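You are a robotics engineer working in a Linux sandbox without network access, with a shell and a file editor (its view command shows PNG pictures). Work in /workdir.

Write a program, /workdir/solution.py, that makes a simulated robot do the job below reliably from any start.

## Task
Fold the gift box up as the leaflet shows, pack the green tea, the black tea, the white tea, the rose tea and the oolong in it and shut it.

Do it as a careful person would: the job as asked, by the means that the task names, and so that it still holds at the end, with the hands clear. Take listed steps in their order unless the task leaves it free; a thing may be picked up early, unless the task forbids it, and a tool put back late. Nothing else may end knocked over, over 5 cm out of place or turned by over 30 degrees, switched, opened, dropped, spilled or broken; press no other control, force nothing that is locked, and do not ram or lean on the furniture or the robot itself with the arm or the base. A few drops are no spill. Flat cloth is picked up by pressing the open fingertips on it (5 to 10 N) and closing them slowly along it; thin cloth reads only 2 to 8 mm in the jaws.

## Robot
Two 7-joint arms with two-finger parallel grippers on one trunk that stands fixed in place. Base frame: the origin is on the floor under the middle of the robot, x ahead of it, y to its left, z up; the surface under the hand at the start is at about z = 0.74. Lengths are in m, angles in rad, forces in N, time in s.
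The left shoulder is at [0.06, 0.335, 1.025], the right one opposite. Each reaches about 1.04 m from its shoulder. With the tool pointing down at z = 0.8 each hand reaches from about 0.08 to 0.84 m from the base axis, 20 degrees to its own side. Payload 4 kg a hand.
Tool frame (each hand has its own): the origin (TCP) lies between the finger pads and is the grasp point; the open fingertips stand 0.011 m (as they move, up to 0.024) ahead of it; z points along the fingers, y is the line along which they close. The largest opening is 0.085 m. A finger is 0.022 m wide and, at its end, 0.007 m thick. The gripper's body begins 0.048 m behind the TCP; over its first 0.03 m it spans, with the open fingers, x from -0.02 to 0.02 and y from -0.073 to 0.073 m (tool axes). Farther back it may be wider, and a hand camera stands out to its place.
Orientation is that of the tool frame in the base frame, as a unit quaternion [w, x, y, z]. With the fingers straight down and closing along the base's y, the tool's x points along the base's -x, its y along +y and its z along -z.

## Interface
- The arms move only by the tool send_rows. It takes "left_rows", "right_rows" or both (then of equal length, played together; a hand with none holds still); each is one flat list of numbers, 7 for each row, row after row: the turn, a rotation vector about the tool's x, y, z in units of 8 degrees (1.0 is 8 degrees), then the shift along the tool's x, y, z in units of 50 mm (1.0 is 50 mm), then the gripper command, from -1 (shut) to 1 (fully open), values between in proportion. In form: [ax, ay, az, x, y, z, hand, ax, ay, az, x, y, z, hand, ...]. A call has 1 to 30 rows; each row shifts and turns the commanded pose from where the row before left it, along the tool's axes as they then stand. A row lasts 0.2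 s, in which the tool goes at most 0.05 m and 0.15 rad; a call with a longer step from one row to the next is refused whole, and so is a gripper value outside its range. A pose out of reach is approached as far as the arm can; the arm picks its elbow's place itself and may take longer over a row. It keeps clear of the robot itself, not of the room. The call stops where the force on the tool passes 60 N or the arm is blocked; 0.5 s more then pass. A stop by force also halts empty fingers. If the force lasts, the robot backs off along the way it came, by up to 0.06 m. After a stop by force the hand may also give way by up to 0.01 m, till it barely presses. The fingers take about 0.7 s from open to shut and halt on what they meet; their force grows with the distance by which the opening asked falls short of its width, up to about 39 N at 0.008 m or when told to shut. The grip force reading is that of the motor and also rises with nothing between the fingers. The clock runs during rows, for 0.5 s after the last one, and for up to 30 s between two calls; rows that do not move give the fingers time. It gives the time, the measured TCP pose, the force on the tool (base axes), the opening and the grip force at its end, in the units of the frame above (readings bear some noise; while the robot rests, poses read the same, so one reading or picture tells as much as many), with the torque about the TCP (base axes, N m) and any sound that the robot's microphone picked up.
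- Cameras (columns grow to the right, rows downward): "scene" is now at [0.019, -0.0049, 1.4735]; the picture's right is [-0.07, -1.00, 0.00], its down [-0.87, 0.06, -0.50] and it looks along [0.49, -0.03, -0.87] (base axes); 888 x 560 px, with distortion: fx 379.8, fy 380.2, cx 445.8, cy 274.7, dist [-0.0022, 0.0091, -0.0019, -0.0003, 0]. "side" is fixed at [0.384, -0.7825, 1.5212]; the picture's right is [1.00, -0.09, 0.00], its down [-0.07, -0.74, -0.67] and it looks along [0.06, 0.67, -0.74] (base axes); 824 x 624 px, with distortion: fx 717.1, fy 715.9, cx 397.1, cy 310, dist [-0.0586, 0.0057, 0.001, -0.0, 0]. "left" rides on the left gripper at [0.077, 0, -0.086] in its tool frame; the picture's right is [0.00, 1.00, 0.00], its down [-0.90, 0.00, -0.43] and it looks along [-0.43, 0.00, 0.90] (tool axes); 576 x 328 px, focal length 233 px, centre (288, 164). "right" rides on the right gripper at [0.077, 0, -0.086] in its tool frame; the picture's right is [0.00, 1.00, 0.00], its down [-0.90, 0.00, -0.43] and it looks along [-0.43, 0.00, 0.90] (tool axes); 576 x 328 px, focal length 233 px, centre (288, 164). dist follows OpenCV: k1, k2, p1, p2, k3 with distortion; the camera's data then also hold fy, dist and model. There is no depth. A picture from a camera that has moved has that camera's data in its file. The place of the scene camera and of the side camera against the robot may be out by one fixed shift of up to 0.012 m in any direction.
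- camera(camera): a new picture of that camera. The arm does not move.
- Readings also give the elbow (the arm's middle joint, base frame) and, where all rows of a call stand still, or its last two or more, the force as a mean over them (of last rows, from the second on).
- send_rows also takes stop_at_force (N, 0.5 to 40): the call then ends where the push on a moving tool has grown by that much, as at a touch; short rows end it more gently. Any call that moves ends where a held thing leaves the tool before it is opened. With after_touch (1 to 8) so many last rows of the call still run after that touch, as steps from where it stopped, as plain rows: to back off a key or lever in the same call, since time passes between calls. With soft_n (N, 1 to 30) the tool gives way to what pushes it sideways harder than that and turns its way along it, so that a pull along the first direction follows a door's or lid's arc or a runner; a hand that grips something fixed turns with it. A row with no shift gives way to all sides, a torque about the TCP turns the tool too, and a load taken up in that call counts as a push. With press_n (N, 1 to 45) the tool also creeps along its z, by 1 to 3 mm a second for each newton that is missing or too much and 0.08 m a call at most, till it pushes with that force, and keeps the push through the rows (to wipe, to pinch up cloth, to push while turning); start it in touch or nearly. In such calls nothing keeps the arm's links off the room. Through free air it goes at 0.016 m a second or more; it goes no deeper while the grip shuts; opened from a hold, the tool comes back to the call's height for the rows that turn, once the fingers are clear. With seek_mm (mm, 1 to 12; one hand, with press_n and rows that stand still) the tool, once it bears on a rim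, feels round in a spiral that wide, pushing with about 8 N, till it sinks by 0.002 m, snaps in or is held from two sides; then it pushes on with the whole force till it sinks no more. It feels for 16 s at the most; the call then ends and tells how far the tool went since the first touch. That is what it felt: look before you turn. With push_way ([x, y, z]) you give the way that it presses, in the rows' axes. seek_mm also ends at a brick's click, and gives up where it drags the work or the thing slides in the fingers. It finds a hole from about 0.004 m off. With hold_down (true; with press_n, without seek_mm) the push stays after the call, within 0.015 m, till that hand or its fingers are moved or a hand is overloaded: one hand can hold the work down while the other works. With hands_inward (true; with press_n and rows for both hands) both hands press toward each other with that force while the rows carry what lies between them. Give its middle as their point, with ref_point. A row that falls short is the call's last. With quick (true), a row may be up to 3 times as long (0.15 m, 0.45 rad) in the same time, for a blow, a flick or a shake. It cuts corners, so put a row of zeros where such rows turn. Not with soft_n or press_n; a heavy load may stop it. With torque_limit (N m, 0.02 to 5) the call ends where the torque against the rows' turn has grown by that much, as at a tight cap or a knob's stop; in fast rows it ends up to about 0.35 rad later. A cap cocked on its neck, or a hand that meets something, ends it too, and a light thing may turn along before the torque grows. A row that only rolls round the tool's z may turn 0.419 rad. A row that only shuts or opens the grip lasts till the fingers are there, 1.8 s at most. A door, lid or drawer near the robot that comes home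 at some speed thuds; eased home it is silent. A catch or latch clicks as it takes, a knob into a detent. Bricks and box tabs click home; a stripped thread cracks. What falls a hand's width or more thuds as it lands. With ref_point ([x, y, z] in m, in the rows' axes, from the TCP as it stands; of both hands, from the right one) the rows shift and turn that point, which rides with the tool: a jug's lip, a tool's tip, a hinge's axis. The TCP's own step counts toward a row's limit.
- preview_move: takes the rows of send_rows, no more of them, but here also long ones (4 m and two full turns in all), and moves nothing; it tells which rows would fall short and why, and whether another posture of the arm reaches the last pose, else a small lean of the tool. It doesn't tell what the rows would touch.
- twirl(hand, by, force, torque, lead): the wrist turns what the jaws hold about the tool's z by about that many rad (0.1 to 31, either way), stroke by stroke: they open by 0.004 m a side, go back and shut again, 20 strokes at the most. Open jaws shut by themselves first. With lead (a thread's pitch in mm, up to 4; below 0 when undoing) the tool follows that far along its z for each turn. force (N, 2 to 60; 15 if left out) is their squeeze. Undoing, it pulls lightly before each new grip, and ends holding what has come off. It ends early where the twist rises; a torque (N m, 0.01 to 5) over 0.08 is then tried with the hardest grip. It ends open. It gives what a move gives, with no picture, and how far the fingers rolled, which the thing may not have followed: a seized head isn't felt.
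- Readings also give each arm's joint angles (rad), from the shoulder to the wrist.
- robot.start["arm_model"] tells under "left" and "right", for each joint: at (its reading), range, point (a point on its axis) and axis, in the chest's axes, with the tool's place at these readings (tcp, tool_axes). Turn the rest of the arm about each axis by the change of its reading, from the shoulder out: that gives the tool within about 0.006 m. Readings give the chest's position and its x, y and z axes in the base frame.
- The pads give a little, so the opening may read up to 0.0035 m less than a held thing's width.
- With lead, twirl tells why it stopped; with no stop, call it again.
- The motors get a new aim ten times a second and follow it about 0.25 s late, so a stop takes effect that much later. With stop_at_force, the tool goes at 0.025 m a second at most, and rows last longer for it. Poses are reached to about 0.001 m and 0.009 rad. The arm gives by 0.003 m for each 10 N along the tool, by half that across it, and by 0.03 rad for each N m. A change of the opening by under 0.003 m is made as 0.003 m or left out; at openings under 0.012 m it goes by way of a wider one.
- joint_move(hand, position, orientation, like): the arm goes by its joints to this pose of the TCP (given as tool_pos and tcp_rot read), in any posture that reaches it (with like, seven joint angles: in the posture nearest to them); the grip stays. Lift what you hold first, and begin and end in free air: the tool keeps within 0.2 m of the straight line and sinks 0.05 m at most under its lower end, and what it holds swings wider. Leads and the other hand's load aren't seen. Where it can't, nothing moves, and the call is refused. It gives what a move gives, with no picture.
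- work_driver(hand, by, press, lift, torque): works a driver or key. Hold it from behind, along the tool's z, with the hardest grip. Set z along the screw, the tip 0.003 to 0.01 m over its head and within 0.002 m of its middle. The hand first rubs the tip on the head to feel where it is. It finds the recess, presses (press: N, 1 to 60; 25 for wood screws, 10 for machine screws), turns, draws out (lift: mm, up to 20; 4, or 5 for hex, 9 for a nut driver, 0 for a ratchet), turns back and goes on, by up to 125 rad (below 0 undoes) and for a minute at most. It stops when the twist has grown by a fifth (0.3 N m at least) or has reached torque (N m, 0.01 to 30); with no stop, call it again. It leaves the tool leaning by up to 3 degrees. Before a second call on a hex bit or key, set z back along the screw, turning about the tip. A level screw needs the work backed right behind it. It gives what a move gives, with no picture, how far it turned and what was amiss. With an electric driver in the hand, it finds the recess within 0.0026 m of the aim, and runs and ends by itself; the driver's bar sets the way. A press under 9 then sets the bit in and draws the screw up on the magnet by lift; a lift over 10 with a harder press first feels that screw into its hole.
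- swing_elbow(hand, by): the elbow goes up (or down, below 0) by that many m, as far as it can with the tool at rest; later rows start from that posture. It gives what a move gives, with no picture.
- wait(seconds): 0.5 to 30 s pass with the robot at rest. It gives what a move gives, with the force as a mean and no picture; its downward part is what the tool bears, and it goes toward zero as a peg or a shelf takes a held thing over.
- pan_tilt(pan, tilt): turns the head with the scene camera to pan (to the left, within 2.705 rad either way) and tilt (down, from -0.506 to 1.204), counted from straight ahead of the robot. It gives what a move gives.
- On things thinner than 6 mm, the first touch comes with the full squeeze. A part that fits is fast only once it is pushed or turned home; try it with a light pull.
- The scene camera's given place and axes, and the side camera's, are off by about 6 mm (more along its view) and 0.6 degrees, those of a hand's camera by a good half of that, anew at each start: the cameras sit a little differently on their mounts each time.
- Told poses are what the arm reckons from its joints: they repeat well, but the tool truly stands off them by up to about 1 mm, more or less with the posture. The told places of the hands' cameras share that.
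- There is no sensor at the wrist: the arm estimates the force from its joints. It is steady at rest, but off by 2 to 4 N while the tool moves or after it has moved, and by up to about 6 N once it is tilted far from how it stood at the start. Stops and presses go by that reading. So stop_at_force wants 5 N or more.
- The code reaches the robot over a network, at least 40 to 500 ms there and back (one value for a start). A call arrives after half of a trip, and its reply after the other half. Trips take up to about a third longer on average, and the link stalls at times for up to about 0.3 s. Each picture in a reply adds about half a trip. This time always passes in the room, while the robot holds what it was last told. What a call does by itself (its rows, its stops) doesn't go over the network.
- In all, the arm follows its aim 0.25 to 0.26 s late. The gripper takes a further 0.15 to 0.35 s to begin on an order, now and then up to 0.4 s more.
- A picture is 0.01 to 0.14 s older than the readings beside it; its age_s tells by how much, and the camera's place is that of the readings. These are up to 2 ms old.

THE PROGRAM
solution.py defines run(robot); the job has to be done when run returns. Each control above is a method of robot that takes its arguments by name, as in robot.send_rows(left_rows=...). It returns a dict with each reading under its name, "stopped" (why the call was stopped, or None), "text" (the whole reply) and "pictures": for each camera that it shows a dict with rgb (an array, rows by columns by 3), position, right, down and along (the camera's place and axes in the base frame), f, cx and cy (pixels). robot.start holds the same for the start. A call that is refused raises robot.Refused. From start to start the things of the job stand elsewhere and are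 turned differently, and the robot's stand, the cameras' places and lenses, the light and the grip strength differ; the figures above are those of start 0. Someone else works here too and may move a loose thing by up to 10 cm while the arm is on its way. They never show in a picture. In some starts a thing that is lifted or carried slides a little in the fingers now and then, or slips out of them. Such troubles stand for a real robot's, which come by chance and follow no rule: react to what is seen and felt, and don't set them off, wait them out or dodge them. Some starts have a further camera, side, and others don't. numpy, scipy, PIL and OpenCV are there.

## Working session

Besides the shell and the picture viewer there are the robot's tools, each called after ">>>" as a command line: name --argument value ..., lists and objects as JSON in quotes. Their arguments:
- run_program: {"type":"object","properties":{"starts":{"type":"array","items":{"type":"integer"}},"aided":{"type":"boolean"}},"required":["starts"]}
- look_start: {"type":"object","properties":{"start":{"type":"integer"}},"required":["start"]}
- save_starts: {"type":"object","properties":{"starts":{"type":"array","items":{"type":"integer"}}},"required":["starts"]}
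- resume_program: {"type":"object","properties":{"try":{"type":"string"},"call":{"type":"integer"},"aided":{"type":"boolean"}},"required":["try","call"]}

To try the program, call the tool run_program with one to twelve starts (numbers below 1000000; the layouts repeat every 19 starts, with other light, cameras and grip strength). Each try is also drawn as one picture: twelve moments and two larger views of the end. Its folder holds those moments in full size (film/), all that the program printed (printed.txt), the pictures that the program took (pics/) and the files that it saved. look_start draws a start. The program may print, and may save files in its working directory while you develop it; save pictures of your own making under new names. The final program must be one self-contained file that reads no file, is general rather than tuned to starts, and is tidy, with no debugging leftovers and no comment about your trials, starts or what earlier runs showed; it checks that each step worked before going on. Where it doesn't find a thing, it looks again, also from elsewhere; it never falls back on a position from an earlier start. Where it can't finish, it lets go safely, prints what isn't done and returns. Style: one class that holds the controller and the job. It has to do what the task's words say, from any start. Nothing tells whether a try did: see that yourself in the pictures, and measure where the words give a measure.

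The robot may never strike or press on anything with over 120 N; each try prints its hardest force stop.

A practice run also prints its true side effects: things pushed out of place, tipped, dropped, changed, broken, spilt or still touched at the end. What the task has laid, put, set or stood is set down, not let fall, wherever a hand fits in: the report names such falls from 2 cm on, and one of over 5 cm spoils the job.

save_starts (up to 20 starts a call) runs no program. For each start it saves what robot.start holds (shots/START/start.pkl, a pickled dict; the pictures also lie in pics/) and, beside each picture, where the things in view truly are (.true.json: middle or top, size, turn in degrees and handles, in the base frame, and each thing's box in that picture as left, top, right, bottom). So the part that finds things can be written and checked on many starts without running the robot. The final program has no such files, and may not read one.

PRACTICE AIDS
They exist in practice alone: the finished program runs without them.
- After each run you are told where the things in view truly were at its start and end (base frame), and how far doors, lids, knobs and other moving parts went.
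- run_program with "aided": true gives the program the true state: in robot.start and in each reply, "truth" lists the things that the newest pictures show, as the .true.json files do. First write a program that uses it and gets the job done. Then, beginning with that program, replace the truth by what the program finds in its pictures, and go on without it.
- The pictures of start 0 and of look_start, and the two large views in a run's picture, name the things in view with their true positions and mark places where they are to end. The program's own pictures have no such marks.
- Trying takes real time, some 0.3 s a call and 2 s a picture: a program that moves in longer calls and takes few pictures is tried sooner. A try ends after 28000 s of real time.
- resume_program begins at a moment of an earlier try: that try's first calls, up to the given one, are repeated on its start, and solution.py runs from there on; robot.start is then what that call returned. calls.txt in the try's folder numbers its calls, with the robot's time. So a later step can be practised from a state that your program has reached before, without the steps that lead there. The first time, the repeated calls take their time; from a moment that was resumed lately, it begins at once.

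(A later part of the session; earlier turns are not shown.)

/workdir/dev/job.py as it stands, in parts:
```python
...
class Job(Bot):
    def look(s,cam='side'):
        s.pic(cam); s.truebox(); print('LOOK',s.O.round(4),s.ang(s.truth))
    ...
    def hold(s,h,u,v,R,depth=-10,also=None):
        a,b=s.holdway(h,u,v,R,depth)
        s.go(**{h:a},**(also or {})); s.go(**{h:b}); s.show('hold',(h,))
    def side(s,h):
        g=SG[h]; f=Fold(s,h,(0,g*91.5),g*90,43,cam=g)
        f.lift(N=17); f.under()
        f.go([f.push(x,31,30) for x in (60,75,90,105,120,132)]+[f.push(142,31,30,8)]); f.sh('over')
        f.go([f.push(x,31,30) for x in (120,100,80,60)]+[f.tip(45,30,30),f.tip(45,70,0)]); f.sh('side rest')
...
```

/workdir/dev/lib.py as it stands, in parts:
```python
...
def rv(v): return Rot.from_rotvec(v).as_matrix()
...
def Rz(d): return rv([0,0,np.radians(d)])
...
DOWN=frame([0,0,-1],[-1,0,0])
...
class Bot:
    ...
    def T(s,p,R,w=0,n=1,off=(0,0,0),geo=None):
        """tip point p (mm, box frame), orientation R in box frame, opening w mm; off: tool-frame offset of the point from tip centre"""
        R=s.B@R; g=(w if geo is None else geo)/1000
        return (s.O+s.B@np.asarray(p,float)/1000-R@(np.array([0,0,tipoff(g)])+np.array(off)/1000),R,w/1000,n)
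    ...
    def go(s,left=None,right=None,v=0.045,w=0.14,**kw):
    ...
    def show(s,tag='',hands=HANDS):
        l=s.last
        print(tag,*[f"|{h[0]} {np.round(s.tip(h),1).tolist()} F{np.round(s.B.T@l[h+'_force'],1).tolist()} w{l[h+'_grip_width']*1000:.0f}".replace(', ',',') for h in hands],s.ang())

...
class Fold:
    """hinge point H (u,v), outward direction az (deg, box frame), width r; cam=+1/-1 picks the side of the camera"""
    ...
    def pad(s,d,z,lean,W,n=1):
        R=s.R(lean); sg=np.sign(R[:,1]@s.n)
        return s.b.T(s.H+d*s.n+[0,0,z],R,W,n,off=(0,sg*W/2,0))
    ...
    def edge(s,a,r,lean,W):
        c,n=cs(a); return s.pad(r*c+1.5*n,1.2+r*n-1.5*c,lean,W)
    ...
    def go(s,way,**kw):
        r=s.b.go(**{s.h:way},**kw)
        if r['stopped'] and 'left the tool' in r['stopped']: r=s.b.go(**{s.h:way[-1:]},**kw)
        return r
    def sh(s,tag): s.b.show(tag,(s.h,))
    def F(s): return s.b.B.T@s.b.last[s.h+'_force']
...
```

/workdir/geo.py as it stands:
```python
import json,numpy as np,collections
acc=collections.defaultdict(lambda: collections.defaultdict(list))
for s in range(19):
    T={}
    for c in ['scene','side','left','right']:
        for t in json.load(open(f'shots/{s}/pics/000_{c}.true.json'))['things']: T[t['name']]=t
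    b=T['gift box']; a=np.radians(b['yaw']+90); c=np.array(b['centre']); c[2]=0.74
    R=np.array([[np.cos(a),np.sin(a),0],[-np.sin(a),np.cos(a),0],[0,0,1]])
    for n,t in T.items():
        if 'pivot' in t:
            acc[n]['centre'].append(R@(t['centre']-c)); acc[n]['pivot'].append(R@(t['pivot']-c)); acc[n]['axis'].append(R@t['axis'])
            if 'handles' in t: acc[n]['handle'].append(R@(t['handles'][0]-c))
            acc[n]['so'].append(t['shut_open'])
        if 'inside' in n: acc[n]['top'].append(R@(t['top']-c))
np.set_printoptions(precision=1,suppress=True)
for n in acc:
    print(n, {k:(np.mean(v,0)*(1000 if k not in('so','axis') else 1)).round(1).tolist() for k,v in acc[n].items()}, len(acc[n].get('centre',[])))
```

```bash
cd /workdir; ls dev runs | head -100; cat dev/lib.py
```

```text
dev:
e1.py
e2.py
e3.py
e4.py
e5.py
e6.py
job.py
lib.py
mk.sh
r1.py
vis.py

runs:
002_start0
003_start0
004_start0
005_start0
006_start0
007_start0
008_start0
009_start0
010_start0
011_start0
012_start0
013_start0
014_start0
015_start0
016_start0
017_start0
018_start12
import numpy as np, cv2, pickle, json
from scipy.spatial.transform import Rotation as Rot
np.set_printoptions(precision=4,suppress=True,linewidth=200)
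def q2R(q): return Rot.from_quat([q[1],q[2],q[3],q[0]]).as_matrix()
def R2q(R):
    x,y,z,w=Rot.from_matrix(R).as_quat(); return [float(w),float(x),float(y),float(z)]
def rv(v): return Rot.from_rotvec(v).as_matrix()
def unit(v): v=np.asarray(v,float); return v/np.linalg.norm(v)
def Rz(d): return rv([0,0,np.radians(d)])
def Rx(d): return rv([np.radians(d),0,0])
def Ry(d): return rv([0,np.radians(d),0])
def frame(z,x):
    z=unit(z); x=np.asarray(x,float); x=unit(x-z*(x@z)); return np.column_stack([x,np.cross(z,x),z])
DOWN=frame([0,0,-1],[-1,0,0])

def tipoff(w):
    return 0.0112+np.sqrt(0.0575**2-(w/2-0.0057)**2)-0.044
HANDS=('left','right')
class Bot:
    def __init__(s,robot):
        s.r=robot; s.last=robot.start
        s.w={h:(0 if s.last[h+'_grip_width']<0.004 else s.last[h+'_grip_width']) for h in HANDS}
        s.cmd={h:s.pose(h) for h in HANDS}
        s.O=np.zeros(3); s.B=np.eye(3)
    def setbox(s,x,y,yaw): s.O=np.array([x,y,0.74]); s.B=Rz(yaw+90)
    def truebox(s):
        t=[t for t in s.truth if t['name']=='gift box'][0]; s.setbox(*t['centre'][:2],t['yaw'])
    def T(s,p,R,w=0,n=1,off=(0,0,0),geo=None):
        """tip point p (mm, box frame), orientation R in box frame, opening w mm; off: tool-frame offset of the point from tip centre"""
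        R=s.B@R; g=(w if geo is None else geo)/1000
        return (s.O+s.B@np.asarray(p,float)/1000-R@(np.array([0,0,tipoff(g)])+np.array(off)/1000),R,w/1000,n)
    def pose(s,h): return np.array(s.last[h+'_tool_pos']),q2R(s.last[h+'_tcp_rot'])
    def tip(s,h):
        p,R=s.pose(h); return s.B.T@(p+R[:,2]*tipoff(s.last[h+'_grip_width'])-s.O)*1000
    def rows(s,h,way,v,w):
        p,R=s.cmd[h]; g=s.w[h]; out=[]
        for wp in way:
            p1=p if wp[0] is None else np.asarray(wp[0],float); R1=R if wp[1] is None else wp[1]
            if len(wp)>2 and wp[2] is not None: g=wp[2]
            d=Rot.from_matrix(R.T@R1).as_rotvec()
            k=max(1,int(np.ceil(max(np.linalg.norm(p1-p)/v,np.linalg.norm(d)/w)-1e-6)),wp[3] if len(wp)>3 else 1)
            st=(p1-p)/k
            for i in range(k):
                row=list(d/k/np.radians(8))+list(R.T@st/0.05)+[float(np.clip(g/0.085*2-1,-1,1))]; R=R@rv(d/k); p=p+st
                out.append((row,p,R,g))
        return out
    def go(s,left=None,right=None,v=0.045,w=0.14,**kw):
        import re
        rr={h:s.rows(h,way,v,w) for h,way in(('left',left),('right',right)) if way}
        n=max(len(x) for x in rr.values())
        for h in rr:
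            row,p,R,g=rr[h][-1]; rr[h]+=[([0]*6+[row[6]],p,R,g)]*(n-len(rr[h]))
        for i in range(0,n,30):
            s.last=s.r.send_rows(**{h+'_rows':[float(a) for r in x[i:i+30] for a in r[0]] for h,x in rr.items()},**kw)
            extra=s.last['text'].split('time_s')[0].strip()
            if extra: print('  NOTE',extra)
            if s.last['stopped']:
                print('  STOP',s.last['stopped'][:150])
                m=re.search(r'row (\d+)',s.last['stopped']); k=i+int(m.group(1))-1 if m else i
                for h in rr:
                    pts=[s.cmd[h][0]]+[r[1] for r in rr[h][i:k+1]]; pm=s.pose(h)[0]; best=(pm,9)
                    for a,b in zip(pts[:-1],pts[1:]):
                        t=np.clip((pm-a)@(b-a)/max((b-a)@(b-a),1e-12),0,1); q=a+t*(b-a); e=np.linalg.norm(q-pm)
                        if e<best[1]: best=(q,e)
                    s.cmd[h]=(best[0],rr[h][k][2]); s.w[h]=rr[h][k][3]
                break
            for h in rr:
                _,p,R,g=rr[h][min(i+30,n)-1]; s.cmd[h]=(p,R); s.w[h]=g
        for k in s.last:
            if 'sound' in k or 'heard' in k: print('  SOUND',k,s.last[k])
        return s.last
    def pic(s,c):
        r=s.r.camera(camera=c); s.truth=r.get('truth'); s.truth=s.truth['things'] if isinstance(s.truth,dict) else s.truth; return r['pictures'][c]
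    def ang(s,tr=None):
        tr=tr or s.last.get('truth') or []
        tr=tr['things'] if isinstance(tr,dict) else tr
        o=[]
        for t in tr:
            if 'now' in t and abs(t['now'])>0.4: o.append(''.join(w[0] for w in t['name'].split()[2:])+f"={t['now']:.0f}")
            if t['name']=='gift box': o.append('box'+str(np.round(s.B.T@(t['centre']-s.O)*1000).astype(int).tolist()).replace(' ','')+f"{t['yaw']:.0f}")
        return ' '.join(o)
    def show(s,tag='',hands=HANDS):
        l=s.last
        print(tag,*[f"|{h[0]} {np.round(s.tip(h),1).tolist()} F{np.round(s.B.T@l[h+'_force'],1).tolist()} w{l[h+'_grip_width']*1000:.0f}".replace(', ',',') for h in hands],s.ang())

def cs(a): return np.cos(np.radians(a)),np.sin(np.radians(a))
class Fold:
    """hinge point H (u,v), outward direction az (deg, box frame), width r; cam=+1/-1 picks the side of the camera"""
    def __init__(s,b,hand,H,az,r,cam=1):
        s.b,s.h,s.H,s.az,s.r,s.cam=b,hand,np.array([*H,0.]),az,r,cam
        s.n=Rz(az)@[1,0,0]; s.t=np.cross([0,0,1],s.n)
    def R(s,lean):
        c,n=cs(lean); return frame(-c*np.array([0,0,1])-n*s.n,s.cam*s.t)
    def pad(s,d,z,lean,W,n=1):
        R=s.R(lean); sg=np.sign(R[:,1]@s.n)
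        return s.b.T(s.H+d*s.n+[0,0,z],R,W,n,off=(0,sg*W/2,0))
    def tip(s,d,z,lean,n=1): return s.b.T(s.H+d*s.n+[0,0,z],s.R(lean),0,n)
    def edge(s,a,r,lean,W):
        c,n=cs(a); return s.pad(r*c+1.5*n,1.2+r*n-1.5*c,lean,W)
    def push(s,a,r,lean,n=1):
        c,m=cs(a); l=np.radians(lean)
        hw=5*np.sin(np.radians(a)+l) ; o=1.4+max(hw,0)
        return s.tip(r*c+o*m,1.4+r*m-o*c,lean,n)
    def go(s,way,**kw):
        r=s.b.go(**{s.h:way},**kw)
        if r['stopped'] and 'left the tool' in r['stopped']: r=s.b.go(**{s.h:way[-1:]},**kw)
        return r
    def sh(s,tag): s.b.show(tag,(s.h,))
    def F(s): return s.b.B.T@s.b.last[s.h+'_force']
    def lift(s,W=60,N=20,top=65):
        s.go([s.pad(s.r+6,30,5,W),s.pad(s.r+6,5,5,W,2),s.pad(s.r+6,-0.3,5,W,2)]); f0=s.F()@s.n
        pre=N/2.0
        for i in range(4):
            s.go([s.pad(s.r-pre,-0.3,5,W,3 if i==0 else 1)]); f=s.F()@s.n-f0; s.sh(f'push {pre:.1f}')
            if f>N*0.9: break
            pre+=min(6,(N-f)/max(f/pre,1))
        s.go([s.edge(a,s.r-pre*min(1,1-(a-25)/80),5+a*0.3,W) for a in range(10,top+1,11)]); s.sh('lift')
        s.go([s.edge(50,s.r+12,25,W),s.edge(40,s.r+22,30,W)]); s.sh('released')
    def under(s):
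        s.go([s.tip(s.r+30,45,30),s.tip(s.r+12,4,30,2),s.tip(s.r+2,4,30),s.push(45,s.r*0.72,30)]); s.sh('under')
```

```bash
cd /workdir; cat dev/job.py dev/r1.py dev/vis.py dev/geo.py dev/mk.sh
```

```text
def other(h): return 'left' if h=='right' else 'right'
SG={'left':1,'right':-1}
class Job(Bot):
    def look(s,cam='side'):
        s.pic(cam); s.truebox(); print('LOOK',s.O.round(4),s.ang(s.truth))
    def ready(s,hands=HANDS):
        s.go(**{h:[(np.array([*s.cmd[h][0][:2],max(s.cmd[h][0][2],0.86)]),None),s.T([0,SG[h]*220,130],DOWN,0)] for h in hands})
    def holdway(s,h,u,v,R,depth=-12): return [s.T([u,v,70],R),s.T([u,v,7],R)],[s.T([u,v,depth],R,n=4)]
    def hold(s,h,u,v,R,depth=-10,also=None):
        a,b=s.holdway(h,u,v,R,depth)
        s.go(**{h:a},**(also or {})); s.go(**{h:b}); s.show('hold',(h,))
    def side(s,h):
        g=SG[h]; f=Fold(s,h,(0,g*91.5),g*90,43,cam=g)
        f.lift(N=17); f.under()
        f.go([f.push(x,31,30) for x in (60,75,90,105,120,132)]+[f.push(142,31,30,8)]); f.sh('over')
        f.go([f.push(x,31,30) for x in (120,100,80,60)]+[f.tip(45,30,30),f.tip(45,70,0)]); f.sh('side rest')
    def ear(s,h,e):
        g=SG[h]; W=36
        def P(lead,back,z,w=W,n=1): return s.T([e*(78.3+lead+11),g*(100-back+12.5+W/2),z],DOWN,w,n)
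        s.go(**{h:[P(22,-16,60),P(22,-16,16),P(22,12,16),P(17,25,16),P(8,33,16),P(-3,37,16),P(-22,37,16)]},v=0.02); s.show('swept',(h,))
        s.go(**{h:[s.T([e*(78.3-25),g*90,14],DOWN,22,2),s.T([e*(78.3-25),g*87,14],DOWN,12.5,6)]}); s.show('pinched',(h,))
        s.go(**{h:[s.T([e*(78.3-25),g*92,14],DOWN,30,3),s.T([e*(78.3-25),g*92,60],DOWN,30)]}); s.show('ear rest',(h,))
    def stage1(s):
        s.ready(); s.look()
        s.hold('left',0,30,Rx(-38)@DOWN); s.side('right'); s.ready(); s.look()
        s.hold('right',0,-30,Rx(38)@DOWN); s.side('left'); s.ear('left',-1); s.ear('left',1); s.ready(); s.look()
        s.hold('left',0,30,Rx(-30)@DOWN,-3); s.ear('right',-1); s.ear('right',1); s.ready(); s.look()
def run(robot):
    j=Job(robot); j.look(); j.stage1(); j.pic('scene')
import numpy as np, cv2, json
def load(p):
    c=json.load(open(p.replace('.png','.json'))); c['rgb']=cv2.imread(p)[:,:,::-1].copy(); return c
def project(c,P):
    P=np.asarray(P,float); d=P-np.array(c['position']); z=d@np.array(c['along']); x=d@np.array(c['right'])/z; y=d@np.array(c['down'])/z
    if 'dist' in c:
        k1,k2,p1,p2,k3=c['dist']; r=x*x+y*y; g=1+k1*r+k2*r*r+k3*r**3
        x,y=x*g+2*p1*x*y+p2*(r+2*x*x),y*g+p1*(r+2*y*y)+2*p2*x*y
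    return np.stack([c['f']*x+c['cx'],c.get('fy',c['f'])*y+c['cy']],-1)
def rect(c,cen,a,z,u0=-0.19,u1=0.33,v0=-0.15,v1=0.15,s=3500):
    u=np.arange(u0,u1,1/s); v=np.arange(v1,v0,-1/s); U,V=np.meshgrid(u,v)
    P=np.stack([cen[0]+U*np.cos(a)-V*np.sin(a),cen[1]+U*np.sin(a)+V*np.cos(a),U*0+z],-1)
    m=project(c,P).astype(np.float32)
    return cv2.remap(c['rgb'],m[...,0],m[...,1],cv2.INTER_CUBIC)
#!/bin/bash
cd /workdir/dev; cat lib.py "$@" > ../solution.py; python3 -m py_compile ../solution.pycat: dev/geo.py: No such file or directory
```

View /workdir/start0/pics/000_scene.png

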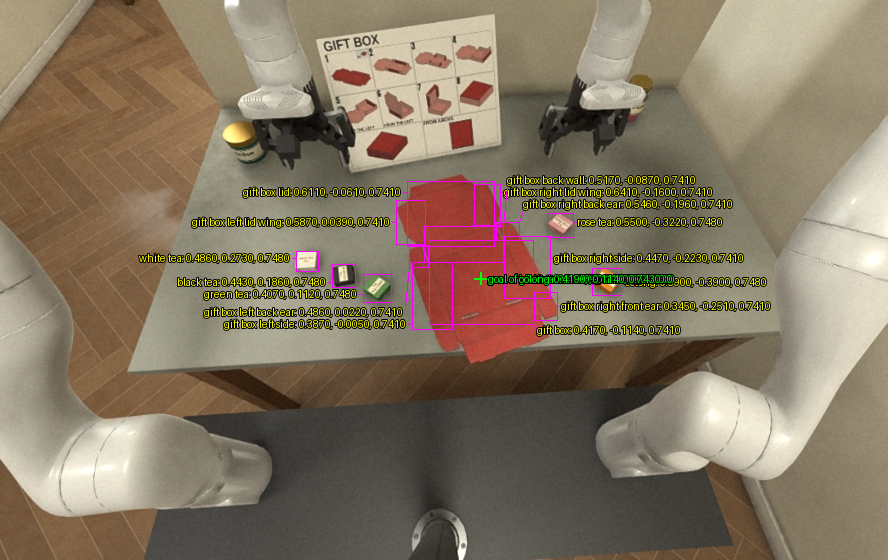

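```bash
cd /workdir; ls runs/018_start12 runs/018_start12/pics runs/018_start12/film; cat runs/018_start12/calls.txt | tail -30; tail -50 runs/018_start12/printed.txt; ls; cat shots/12/pics/*scene.true.json | head -150
```

```text
runs/018_start12:
calls.txt
film
film.png
pics
printed.txt
solution.py

runs/018_start12/film:
00_0s.png
01_5s.png
02_18s.png
03_24s.png
04_36s.png
05_42s.png
06_54s.png
07_62s.png
08_73s.png
09_82s.png
10_93s.png
11_93s.png

runs/018_start12/pics:
000_left.json
000_left.png
000_right.json
000_right.png
000_scene.json
000_scene.png
000_side.json
000_side.png
001_side.json
001_side.png
003_side.json
003_side.png
020_side.json
020_side.png
044_side.json
044_side.png
058_side.json
058_side.png
059_scene.json
059_scene.png
16 23.6 s camera
17 25.6 s send_rows
18 26.9 s send_rows
19 29.9 s send_rows
20 31.0 s send_rows
21 31.8 s send_rows
22 33.5 s send_rows
23 34.5 s send_rows
24 36.2 s send_rows
25 39.6 s send_rows
26 41.9 s send_rows
27 45.5 s send_rows
28 48.4 s send_rows
29 50.0 s send_rows
30 54.1 s send_rows
31 61.5 s send_rows
32 63.0 s send_rows
33 65.4 s send_rows
34 65.4 s camera
35 67.6 s send_rows
36 68.9 s send_rows
37 72.9 s send_rows
38 75.8 s send_rows
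39 77.4 s send_rows
40 81.7 s send_rows
41 89.0 s send_rows
42 90.6 s send_rows
43 92.7 s send_rows
44 92.8 s camera
45 92.9 s camera
LOOK [ 0.471 -0.014  0.74 ] box[0,0,1]-84
LOOK [ 0.471 -0.014  0.74 ] box[0,0,1]-84
hold |l [0.2,30.1,4.0] F[-4.7,4.5,34.4] w0 box[0,0,1]-84
push 8.5 |r [0.1,-103.6,2.5] F[0.2,-12.3,2.2] w61 box[0,0,1]-84
push 11.9 |r [0.3,-103.4,2.3] F[0.2,-15.4,2.7] w62 box[0,0,1]-84
push 13.3 |r [-0.0,-103.2,2.6] F[-0.1,-16.6,3.0] w62 box[0,0,1]-84
lift |r [0.3,-87.2,48.3] F[-1.5,-11.4,3.5] w61 box[0,0,1]-84 rs=54
released |r [-0.4,-115.2,57.9] F[1.9,-1.0,-2.3] w60 box[0,0,1]-84 rs=23
under |r [0.2,-120.9,18.5] F[1.3,-6.2,-1.5] w0 box[0,0,1]-84 rs=56
over |r [-0.2,-71.4,24.0] F[1.1,-5.8,1.5] w0 box[1,0,1]-84 rs=135 rbe=-2 rfe=-2
side rest |r [-0.2,-138.1,71.1] F[1.8,-0.7,1.5] w0 box[1,0,1]-84 rs=68 rbe=-1 rfe=-1
LOOK [ 0.471 -0.014  0.74 ] box[0,0,2]-84 rs=68 rbe=-1 rfe=-1
hold |r [0.3,-31.1,5.0] F[-4.7,-7.7,27.9] w0 box[0,0,1]-84 rs=43 rbe=-1 rfe=-1
push 8.5 |l [0.3,103.2,2.3] F[1.3,10.2,2.4] w61 box[1,1,1]-84 rs=42 rbe=-1 rfe=-1
push 12.5 |l [0.3,102.9,2.2] F[0.1,15.1,4.4] w62 box[1,1,1]-84 rs=42 rbe=-1 rfe=-1
lift |l [0.5,86.8,47.7] F[-0.8,8.7,5.7] w61 box[1,0,1]-84 ls=54 rs=42 rbe=-1 rfe=-1
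released |l [-0.2,116.5,57.1] F[1.5,0.0,1.7] w60 box[1,0,1]-84 rs=42 ls=23 rbe=-1 rfe=-1
under |l [1.0,121.3,18.2] F[1.5,4.0,0.7] w0 box[1,0,1]-84 ls=56 rs=42 rbe=-1 rfe=-1
over |l [0.4,71.9,22.9] F[0.1,4.7,4.9] w0 box[1,0,1]-84 ls=135 rs=42 lfe=-1 lbe=-1 rbe=-1 rfe=-1
side rest |l [-0.0,137.6,70.4] F[-0.4,-0.1,1.4] w0 box[1,0,1]-84 rs=42 ls=66 rbe=-1 rfe=-1 lfe=-1 lbe=-1
swept |l [-67.0,93.7,16.0] F[-0.7,0.1,0.5] w36 box[1,1,1]-84 lfe=138 rs=42 ls=72 rbe=-1 rfe=-1
pinched |l [-53.1,88.2,13.9] F[-0.0,1.9,0.6] w12 box[1,1,1]-84 lfe=166 ls=88 rs=42 rbe=-1 rfe=-1
ear rest |l [-52.8,92.9,60.7] F[-0.1,-0.2,0.1] w30 box[1,1,1]-84 lfe=94 rs=42 ls=68 rbe=-1 rfe=-1
swept |l [67.3,94.5,16.1] F[1.2,-0.0,1.7] w36 box[1,1,1]-84 lbe=142 rs=42 ls=71 rbe=-1 rfe=-1 lfe=90
pinched |l [54.1,88.6,13.4] F[1.7,1.7,-0.3] w13 box[1,1,1]-84 lbe=167 ls=87 rs=42 rbe=-1 rfe=-1 lfe=90
ear rest |l [53.7,94.0,59.1] F[0.9,0.4,-0.5] w30 box[1,1,1]-84 lbe=101 rs=42 ls=68 rbe=-1 rfe=-1 lfe=90
LOOK [ 0.472 -0.013  0.74 ] box[0,0,2]-84 ls=68 rs=55 lbe=99 lfe=90 rbe=-1 rfe=-1
hold |l [1.5,31.3,2.9] F[-1.6,1.4,17.3] w0 box[0,0,1]-84 ls=62 lbe=99 lfe=90 rs=55 rbe=-1
swept |r [-68.0,-93.1,16.4] F[-1.0,-1.8,1.0] w36 box[0,0,1]-84 rfe=138 ls=61 rs=74 lbe=99 lfe=90
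pinched |r [-53.3,-88.1,14.3] F[0.6,-1.7,1.1] w12 box[0,0,1]-84 rfe=166 rs=88 ls=61 lbe=99 lfe=90
ear rest |r [-53.9,-92.7,60.1] F[-0.1,-1.1,0.2] w30 box[0,0,1]-84 ls=61 rfe=94 rs=69 lbe=99 lfe=90
swept |r [66.8,-94.0,16.2] F[1.4,-0.1,0.2] w36 box[0,0,1]-84 rbe=138 ls=61 rs=70 lbe=99 lfe=90 rfe=90
pinched |r [53.5,-88.0,13.5] F[1.2,-1.2,1.3] w13 box[0,-1,1]-84 rbe=165 rs=89 ls=61 lbe=99 lfe=90 rfe=90
ear rest |r [52.5,-93.0,59.2] F[1.2,-1.4,0.7] w30 box[0,-1,1]-84 ls=61 rbe=100 rs=71 lbe=99 lfe=90 rfe=90
LOOK [ 0.472 -0.013  0.74 ] box[0,0,2]-84 rs=71 ls=61 lbe=99 lfe=90 rbe=97 rfe=90
__pycache__
dev
geo.py
pics
runs
shots
solution.py
start0
{"time_s": 0.0, "things": [{"name": "gift box", "centre": [0.471, -0.014, 0.741], "size": [0.183, 0.163, 0.003], "yaw": -84.0, "tilt": 0, "foot_top_z": [0.74, 0.743], "box": [389, 243, 484, 319]}, {"name": "green tea", "centre": [0.501, 0.21, 0.748], "size": [0.044, 0.044, 0.017], "yaw": 168.0, "tilt": 0, "foot_top_z": [0.74, 0.757], "box": [318, 261, 345, 283]}, {"name": "gift box inside", "top": [0.473, -0.014, 0.743], "size": [0.156, 0.126], "yaw": -84.0}, {"name": "black tea", "centre": [0.411, 0.303, 0.748], "size": [0.044, 0.044, 0.017], "yaw": -75.0, "tilt": 0, "foot_top_z": [0.74, 0.757], "box": [270, 297, 296, 324]}, {"name": "white tea", "centre": [0.583, 0.335, 0.748], "size": [0.044, 0.044, 0.017], "yaw": 116.0, "tilt": 0, "foot_top_z": [0.74, 0.757], "box": [267, 232, 293, 257]}, {"name": "rose tea", "centre": [0.588, -0.208, 0.748], "size": [0.044, 0.044, 0.017], "yaw": -134.0, "tilt": 0, "foot_top_z": [0.74, 0.757], "box": [500, 218, 527, 242]}, {"name": "oolong", "centre": [0.475, -0.318, 0.748], "size": [0.044, 0.044, 0.017], "yaw": -174.0, "tilt": 0, "foot_top_z": [0.74, 0.757], "box": [558, 256, 584, 279]}, {"name":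 "gift box right side", "centre": [0.482, -0.126, 0.741], "moves": "turns", "axis": [-1.0, -0.1, 0.0], "pivot": [0.48, -0.105, 0.741], "now": 0.0, "shut_open": [90.0, 0.0], "box": [469, 241, 503, 304]}, {"name": "gift box right back ear", "centre": [0.584, -0.116, 0.741], "handles": [[0.602, -0.11, 0.741]], "moves": "turns", "axis": [0.1, -1.0, 0.0], "pivot": [0.56, -0.119, 0.741], "now": 0.0, "shut_open": [90.0, 0.0], "box": [465, 226, 486, 244]}, {"name": "gift box right front ear", "centre": [0.378, -0.137, 0.741], "handles": [[0.356, -0.135, 0.741]], "moves": "turns", "axis": [-0.1, 1.0, 0.0], "pivot": [0.405, -0.135, 0.741], "now": -0.0, "shut_open": [90.0, 0.0], "box": [485, 301, 506, 328]}, {"name": "gift box back wall", "centre": [0.574, -0.004, 0.741], "moves": "turns", "axis": [0.1, -1.0, 0.0], "pivot": [0.552, -0.006, 0.741], "now": -0.0, "shut_open": [90.0, 0.0], "box": [387, 229, 468, 254]}, {"name": "gift box right lid wing", "centre": [0.685, -0.097, 0.741], "handles": [[0.695, -0.106, 0.741]], "moves": "turns", "axis": [-1.0, -0.1, 0.0], "pivot": [0.68, -0.08, 0.741], "now": 0.0, "shut_open": [90.0, 0.0], "box": [452, 185, 473, 227]}, {"name": "gift box front wall", "centre": [0.368, -0.024, 0.741], "moves": "turns", "axis": [-0.1, 1.0, 0.0], "pivot": [0.39, -0.022, 0.741], "now": -0.0, "shut_open": [90.0, 0.0], "box": [396, 305, 489, 338]}, {"name": "gift box left side", "centre": [0.46, 0.099, 0.741], "moves": "turns", "axis": [1.0, 0.1, 0.0], "pivot": [0.462, 0.077, 0.741], "now": 0.0, "shut_open": [90.0, 0.0], "box": [371, 255, 397, 320]}, {"name": "gift box wall top", "centre": [0.344, -0.027, 0.741], "moves": "turns", "axis": [-0.1, 1.0, 0.0], "pivot": [0.347, -0.026, 0.741], "now": -0.0, "shut_open": [90.0, 0.0], "box": [400, 324, 487, 340]}, {"name":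 "gift box lid", "centre": [0.671, 0.006, 0.741], "moves": "turns", "axis": [0.1, -1.0, 0.0], "pivot": [0.595, -0.001, 0.741], "now": 0.0, "shut_open": [90.0, 0.0], "box": [383, 183, 463, 239]}]}
```

View /workdir/runs/018_start12/pics/058_side.png

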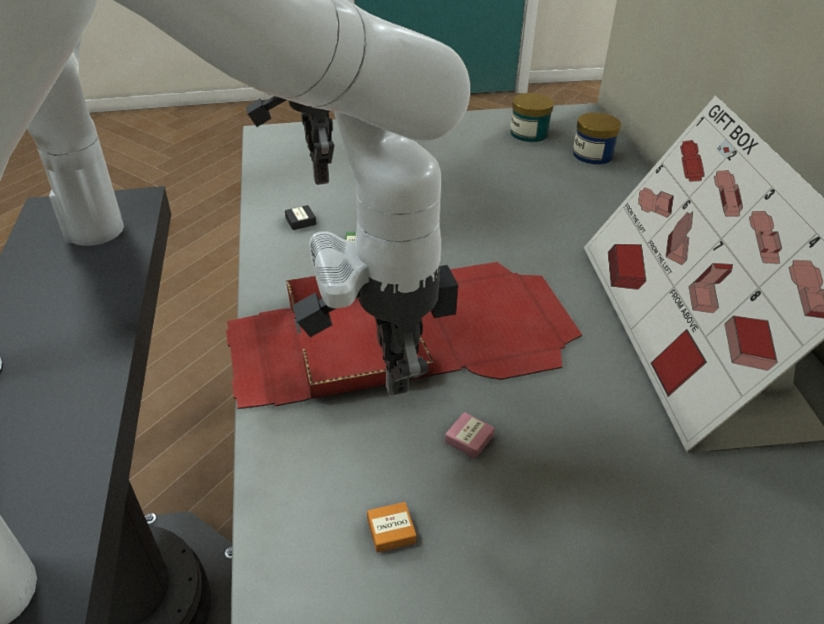

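View /workdir/runs/018_start12/film/11_93s.png

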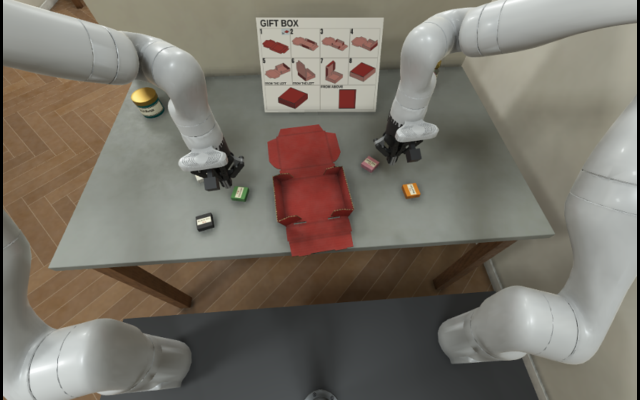

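```bash
cd /workdir; cat > dev/r2.py <<'EOF'

def lean(az,deg,cam):
    """tool leaning by deg toward azimuth az (box frame), camera toward azimuth cam"""
    ax=Rz(az)@[0,1,0]; return rv(ax*np.radians(deg))@Rz(cam-180)@DOWN
def turn(s,h,cam0,cam1,p):
    k=int(abs(cam1-cam0)/80)+1
    return [s.T(p,lean(0,0,cam0+(cam1-cam0)*(i+1)/k),0) for i in range(k)]
def run(robot):
    j=Job(robot); j.look()
    j.go(left=turn(j,'left',180,360,[40,160,130]),right=turn(j,'right',180,90,[-150,-120,130]))
    j.hold('left',30,10,lean(30,25,360))
    f=Fold(j,'right',(-81.5,0),180,89.5,cam=-1)
    W=60
    f.go([f.pad(f.r+6,60,5,W)])
    j.look('right')
    f.go([f.pad(f.r+6,5,5,W,2),f.pad(f.r+6,-0.3,5,W,2)]); f.sh('down')
    pre=6
    f.go([f.pad(f.r-pre,-0.3,5,W,3)]); f.sh('pre')
    f.go([f.edge(a,f.r-pre,5+a*0.1,W) for a in range(8,25,8)]); f.sh('lift')
    f.go([f.edge(a,f.r-pre*0.8,5+a*0.1,W) for a in range(32,57,8)]); f.sh('lift')
    j.look('right')
    f.go([f.pad(46,62,10,W,2),f.pad(25,68,5,W,2),f.pad(1,72,0,W,2)]); f.sh('up')
    j.look('right')
    for d in (-6,-12,-18,-24,-30):
        f.go([f.pad(d,72,0,W,2)]); f.sh(f'd {d}')
    j.look('right'); j.look('side')
    f.go([f.pad(20,72,0,W,2),f.pad(90,72,0,W,2),f.pad(90,110,0,W,2)]); f.sh('rest')
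    j.look('right'); j.look('side')
EOF
dev/mk.sh job.py r2.py
```

```text
(no output)
```

>>> resume_program --try "018_start12" --call 43 --aided true

```text
start 12: the program ran to its end; ended at 118 s after 23 calls; force stops 0; side effects: gb box is still touched; picture: runs/019_start12/film.png
truly, at the start (base frame, m): gift box middle [0.471, -0.014, 0.741], turned -84.0 degrees; green tea middle [0.501, 0.21, 0.748], turned 168.0 degrees; gift box inside top [0.473, -0.014, 0.743], turned -84.0 degrees; black tea middle [0.411, 0.303, 0.748], turned -75.0 degrees; white tea middle [0.583, 0.335, 0.748], turned 116.0 degrees; rose tea middle [0.588, -0.208, 0.748], turned -134.0 degrees; oolong middle [0.475, -0.318, 0.748], turned -174.0 degrees; gift box right side middle [0.482, -0.126, 0.741], turned to 0.0 degrees (shut 90.0, open 0.0); gift box right back ear middle [0.584, -0.116, 0.741], turned to 0.0 degrees (shut 90.0, open 0.0); gift box right front ear middle [0.378, -0.137, 0.741], turned to -0.0 degrees (shut 90.0, open 0.0); gift box back wall middle [0.574, -0.004, 0.741], turned to -0.0 degrees (shut 90.0, open 0.0); gift box right lid wing middle [0.685, -0.097, 0.741], turned to 0.0 degrees (shut 90.0, open 0.0); gift box front wall middle [0.368, -0.024, 0.741], turned to -0.0 degrees (shut 90.0, open 0.0); gift box left side middle [0.46, 0.099, 0.741], turned to 0.0 degrees (shut 90.0, open 0.0); gift box wall top middle [0.344, -0.027, 0.741], turned to -0.0 degrees (shut 90.0, open 0.0); gift box lid middle [0.671, 0.006, 0.741], turned to 0.0 degrees (shut 90.0, open 0.0)
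truly, at the end (base frame, m): gift box middle [0.474, -0.015, 0.741], turned -84.0 degrees; green tea middle [0.501, 0.21, 0.748], turned 168.0 degrees; gift box inside top [0.476, -0.015, 0.743], turned -84.0 degrees; black tea middle [0.411, 0.303, 0.748], turned -75.0 degrees; white tea middle [0.583, 0.335, 0.748], turned 116.0 degrees; rose tea middle [0.588, -0.208, 0.748], turned -134.0 degrees; oolong middle [0.475, -0.318, 0.748], turned -174.0 degrees; gift box back wall middle [0.577, -0.004, 0.741], turned to 0.1 degrees (shut 90.0, open 0.0); gift box left back ear middle [0.54, 0.073, 0.772], turned to 98.7 degrees (shut 90.0, open 0.0); gift box left side middle [0.464, 0.087, 0.76], turned to 61.2 degrees (shut 90.0, open 0.0); gift box right back ear middle [0.556, -0.082, 0.77], turned to 97.3 degrees (shut 90.0, open 0.0); gift box right side middle [0.484, -0.113, 0.762], turned to 71.1 degrees (shut 90.0, open 0.0); gift box inner wall middle [0.322, -0.03, 0.742], turned to 0.0 degrees (shut 90.0, open 0.0); gift box wall top middle [0.347, -0.028, 0.742], turned to -0.2 degrees (shut 90.0, open 0.0); gift box left front ear middle [0.389, 0.055, 0.773], turned to 90.2 degrees (shut 90.0, open 0.0); gift box front wall middle [0.371, -0.025, 0.742], turned to 0.1 degrees (shut 90.0, open 0.0)
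truly, parts that move: gift box right side turns from 90 (shut) to 0 (open) degrees: 0 at the start, 0 to 135.3 on the way, 71.1 at the end; gift box right back ear turns from 90 (shut) to 0 (open) degrees: 0 at the start, -1.7 to 164.6 on the way, 97.3 at the end; gift box right front ear turns from 90 (shut) to 0 (open) degrees: -0 at the start, -1.7 to 165.6 on the way, 90.4 at the end; gift box back wall turns from 90 (shut) to 0 (open) degrees: -0 at the start, -0 to 0.1 on the way, 0.1 at the end; gift box right lid wing turns from 90 (shut) to 0 (open) degrees: 0 at the start, 0 to 0.1 on the way, 0.1 at the end; gift box front wall turns from 90 (shut) to 0 (open) degrees: -0 at the start, -0 to 0.1 on the way, 0.1 at the end; gift box left side turns from 90 (shut) to 0 (open) degrees: 0 at the start, 0 to 135 on the way, 61.2 at the end; gift box wall top turns from 90 (shut) to 0 (open) degrees: -0 at the start, -0.2 to -0 on the way, -0.2 at the end
LOOK [ 0.472 -0.013  0.74 ] box[0,0,2]-84 rs=71 ls=61 lbe=99 lfe=90 rbe=97 rfe=90
hold |l [29.7,10.7,5.2] F[-8.4,8.5,33.6] w0 box[0,-1,1]-84 lbe=99 ls=61 rbe=97 rs=71 lfe=90 rfe=90
LOOK [ 0.472 -0.014  0.74 ] box[0,0,1]-84 lbe=99 ls=61 rbe=97 rfe=90 lfe=90
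down |r [-148.2,-0.2,2.4] F[1.3,-2.1,-0.9] w60 box[1,0,1]-84 lbe=99 ls=61 rbe=97 rfe=90 lfe=90
pre |r [-139.6,-0.6,2.7] F[-4.3,-2.1,1.9] w61 box[2,-1,1]-84 lbe=99 ls=61 rfe=90 rbe=97 lfe=90
lift |r [-129.7,-0.5,38.3] F[1.3,-0.0,1.0] w60 box[2,-1,1]-84 lbe=99 ls=61 rfe=90 lfe=90 rbe=97
lift |r [-100.9,-0.4,76.7] F[0.4,-0.8,1.0] w60 box[2,-1,1]-84 lbe=99 ls=61 rbe=97 rfe=90 lfe=90
LOOK [ 0.474 -0.015  0.74 ] box[0,0,1]-84 lbe=99 ls=61 rbe=97 rfe=90 lfe=90
up |r [-53.3,-0.3,72.6] F[0.0,-1.5,0.5] w60 box[0,0,1]-84 lbe=99 ls=61 rfe=90 rbe=97 lfe=90 rs=71
LOOK [ 0.474 -0.015  0.74 ] box[0,0,1]-84 lbe=99 ls=61 rfe=90 rbe=97 lfe=90 rs=71
d -6 |r [-46.5,-0.3,72.9] F[-0.4,-0.9,0.4] w60 box[0,0,1]-84 lbe=99 ls=61 rbe=97 rfe=90 lfe=90 rs=71
d -12 |r [-40.4,-0.6,72.3] F[0.5,-1.1,0.7] w60 box[0,0,1]-84 lbe=99 ls=61 rbe=97 rfe=90 lfe=90 rs=71
d -18 |r [-34.1,-0.1,73.1] F[0.0,-0.5,-0.4] w60 box[0,0,1]-84 lbe=99 ls=61 rbe=97 rfe=90 lfe=90 rs=71
d -24 |r [-28.2,0.4,72.8] F[0.7,-1.3,0.2] w60 box[0,0,1]-84 lbe=99 ls=61 rbe=97 rfe=90 lfe=90 rs=71
d -30 |r [-21.8,-0.4,73.3] F[0.5,0.2,-0.1] w60 box[0,0,1]-84 lbe=99 ls=61 rbe=97 rfe=90 lfe=90 rs=71
LOOK [ 0.474 -0.015  0.74 ] box[0,0,1]-84 lbe=99 ls=61 rbe=97 rfe=90 lfe=90 rs=71
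LOOK [ 0.474 -0.015  0.74 ] box[0,0,1]-84 lbe=99 ls=61 rbe=97 rfe=90 lfe=90 rs=71
rest |r [-141.1,-0.0,110.8] F[0.2,0.1,1.5] w60 box[0,0,1]-84 lbe=99 ls=61 rbe=97 rs=71 lfe=90
LOOK [ 0.474 -0.015  0.74 ] box[0,0,1]-84 lbe=99 ls=61 rbe=97 rs=71 lfe=90
LOOK [ 0.474 -0.015  0.74 ] box[0,0,1]-84 lbe=99 ls=61 rbe=97 rs=71 lfe=90
```

```bash
cd /workdir; cat >> dev/job.py <<'EOF'

def lean(az,deg,cam):
    """tool leaning by deg toward azimuth az (box frame), camera toward azimuth cam"""
    ax=Rz(az)@[0,1,0]; return rv(ax*np.radians(deg))@Rz(cam-180)@DOWN
def turn(s,h,cam0,cam1,p):
    k=int(abs(cam1-cam0)/80)+1
    return [s.T(p,lean(0,0,cam0+(cam1-cam0)*(i+1)/k),0) for i in range(k)]
def force(s,h): return s.B.T@np.array(s.last[h+'_force'])
def press(s,h,u,v,R,N=30,side=(0,0),z=2.8):
    s.go(**{h:[s.T([u,v,70],R),s.T([u,v,z+5],R),s.T([u,v,z+5],R)]}); f0=force(s,h)
    p=np.array([u,v,z-N/2.6+2]); want=np.array([-side[0],-side[1],N])
    for i in range(4):
        s.go(**{h:[s.T(p,R,n=3 if i==0 else 1)]}); e=force(s,h)-f0-want; s.show(f'press {p.round(1)}',(h,))
        if np.abs(e).max()<3: break
        p=p+e/[2,2,2.6]
    return p
EOF
cat > dev/r2.py <<'EOF'
def run(robot):
    j=Job(robot); j.look()
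    j.go(left=turn(j,'left',180,360,[40,160,130]),right=turn(j,'right',180,90,[-150,-120,130]))
    press(j,'left',30,10,lean(30,25,360),30,(-4,0))
    f=Fold(j,'right',(-81.5,0),180,89.5,cam=-1)
    W=60
    f.go([f.pad(f.r+6,60,5,W)])
    j.look('right')
    f.go([f.pad(f.r+6,5,5,W,2),f.pad(f.r+6,-0.3,5,W,2)]); f.sh('down'); f0=f.F()@f.n
    pre=8; N=11
    for i in range(4):
        f.go([f.pad(f.r-pre,-0.3,5,W,3 if i==0 else 1)]); F=f.F()@f.n-f0; f.sh(f'push {pre:.1f}')
        if F>N*0.9: break
        pre+=min(6,(N-F)/max(F/pre,1))
    f.go([f.edge(a,f.r-pre,5+a*0.1,W) for a in range(6,25,6)]); f.sh('lift')
    f.go([f.edge(a,f.r-pre*0.8,5+a*0.1,W) for a in range(32,57,8)]); f.sh('lift')
    j.look('right')
    f.go([f.pad(46,62,10,W,2),f.pad(25,68,5,W,2),f.pad(1,72,0,W,2)]); f.sh('up')
    j.look('right')
    for d in (-6,-12,-18,-24,-30):
        f.go([f.pad(d,72,0,W,2)]); f.sh(f'd {d}')
    j.look('right'); j.look('side')
    f.go([f.pad(20,72,0,W,2),f.pad(90,72,0,W,2),f.pad(90,110,0,W,2)]); f.sh('rest')
    j.look('right'); j.look('side')
EOF
dev/mk.sh job.py r2.py
```

```text
(no output)
```

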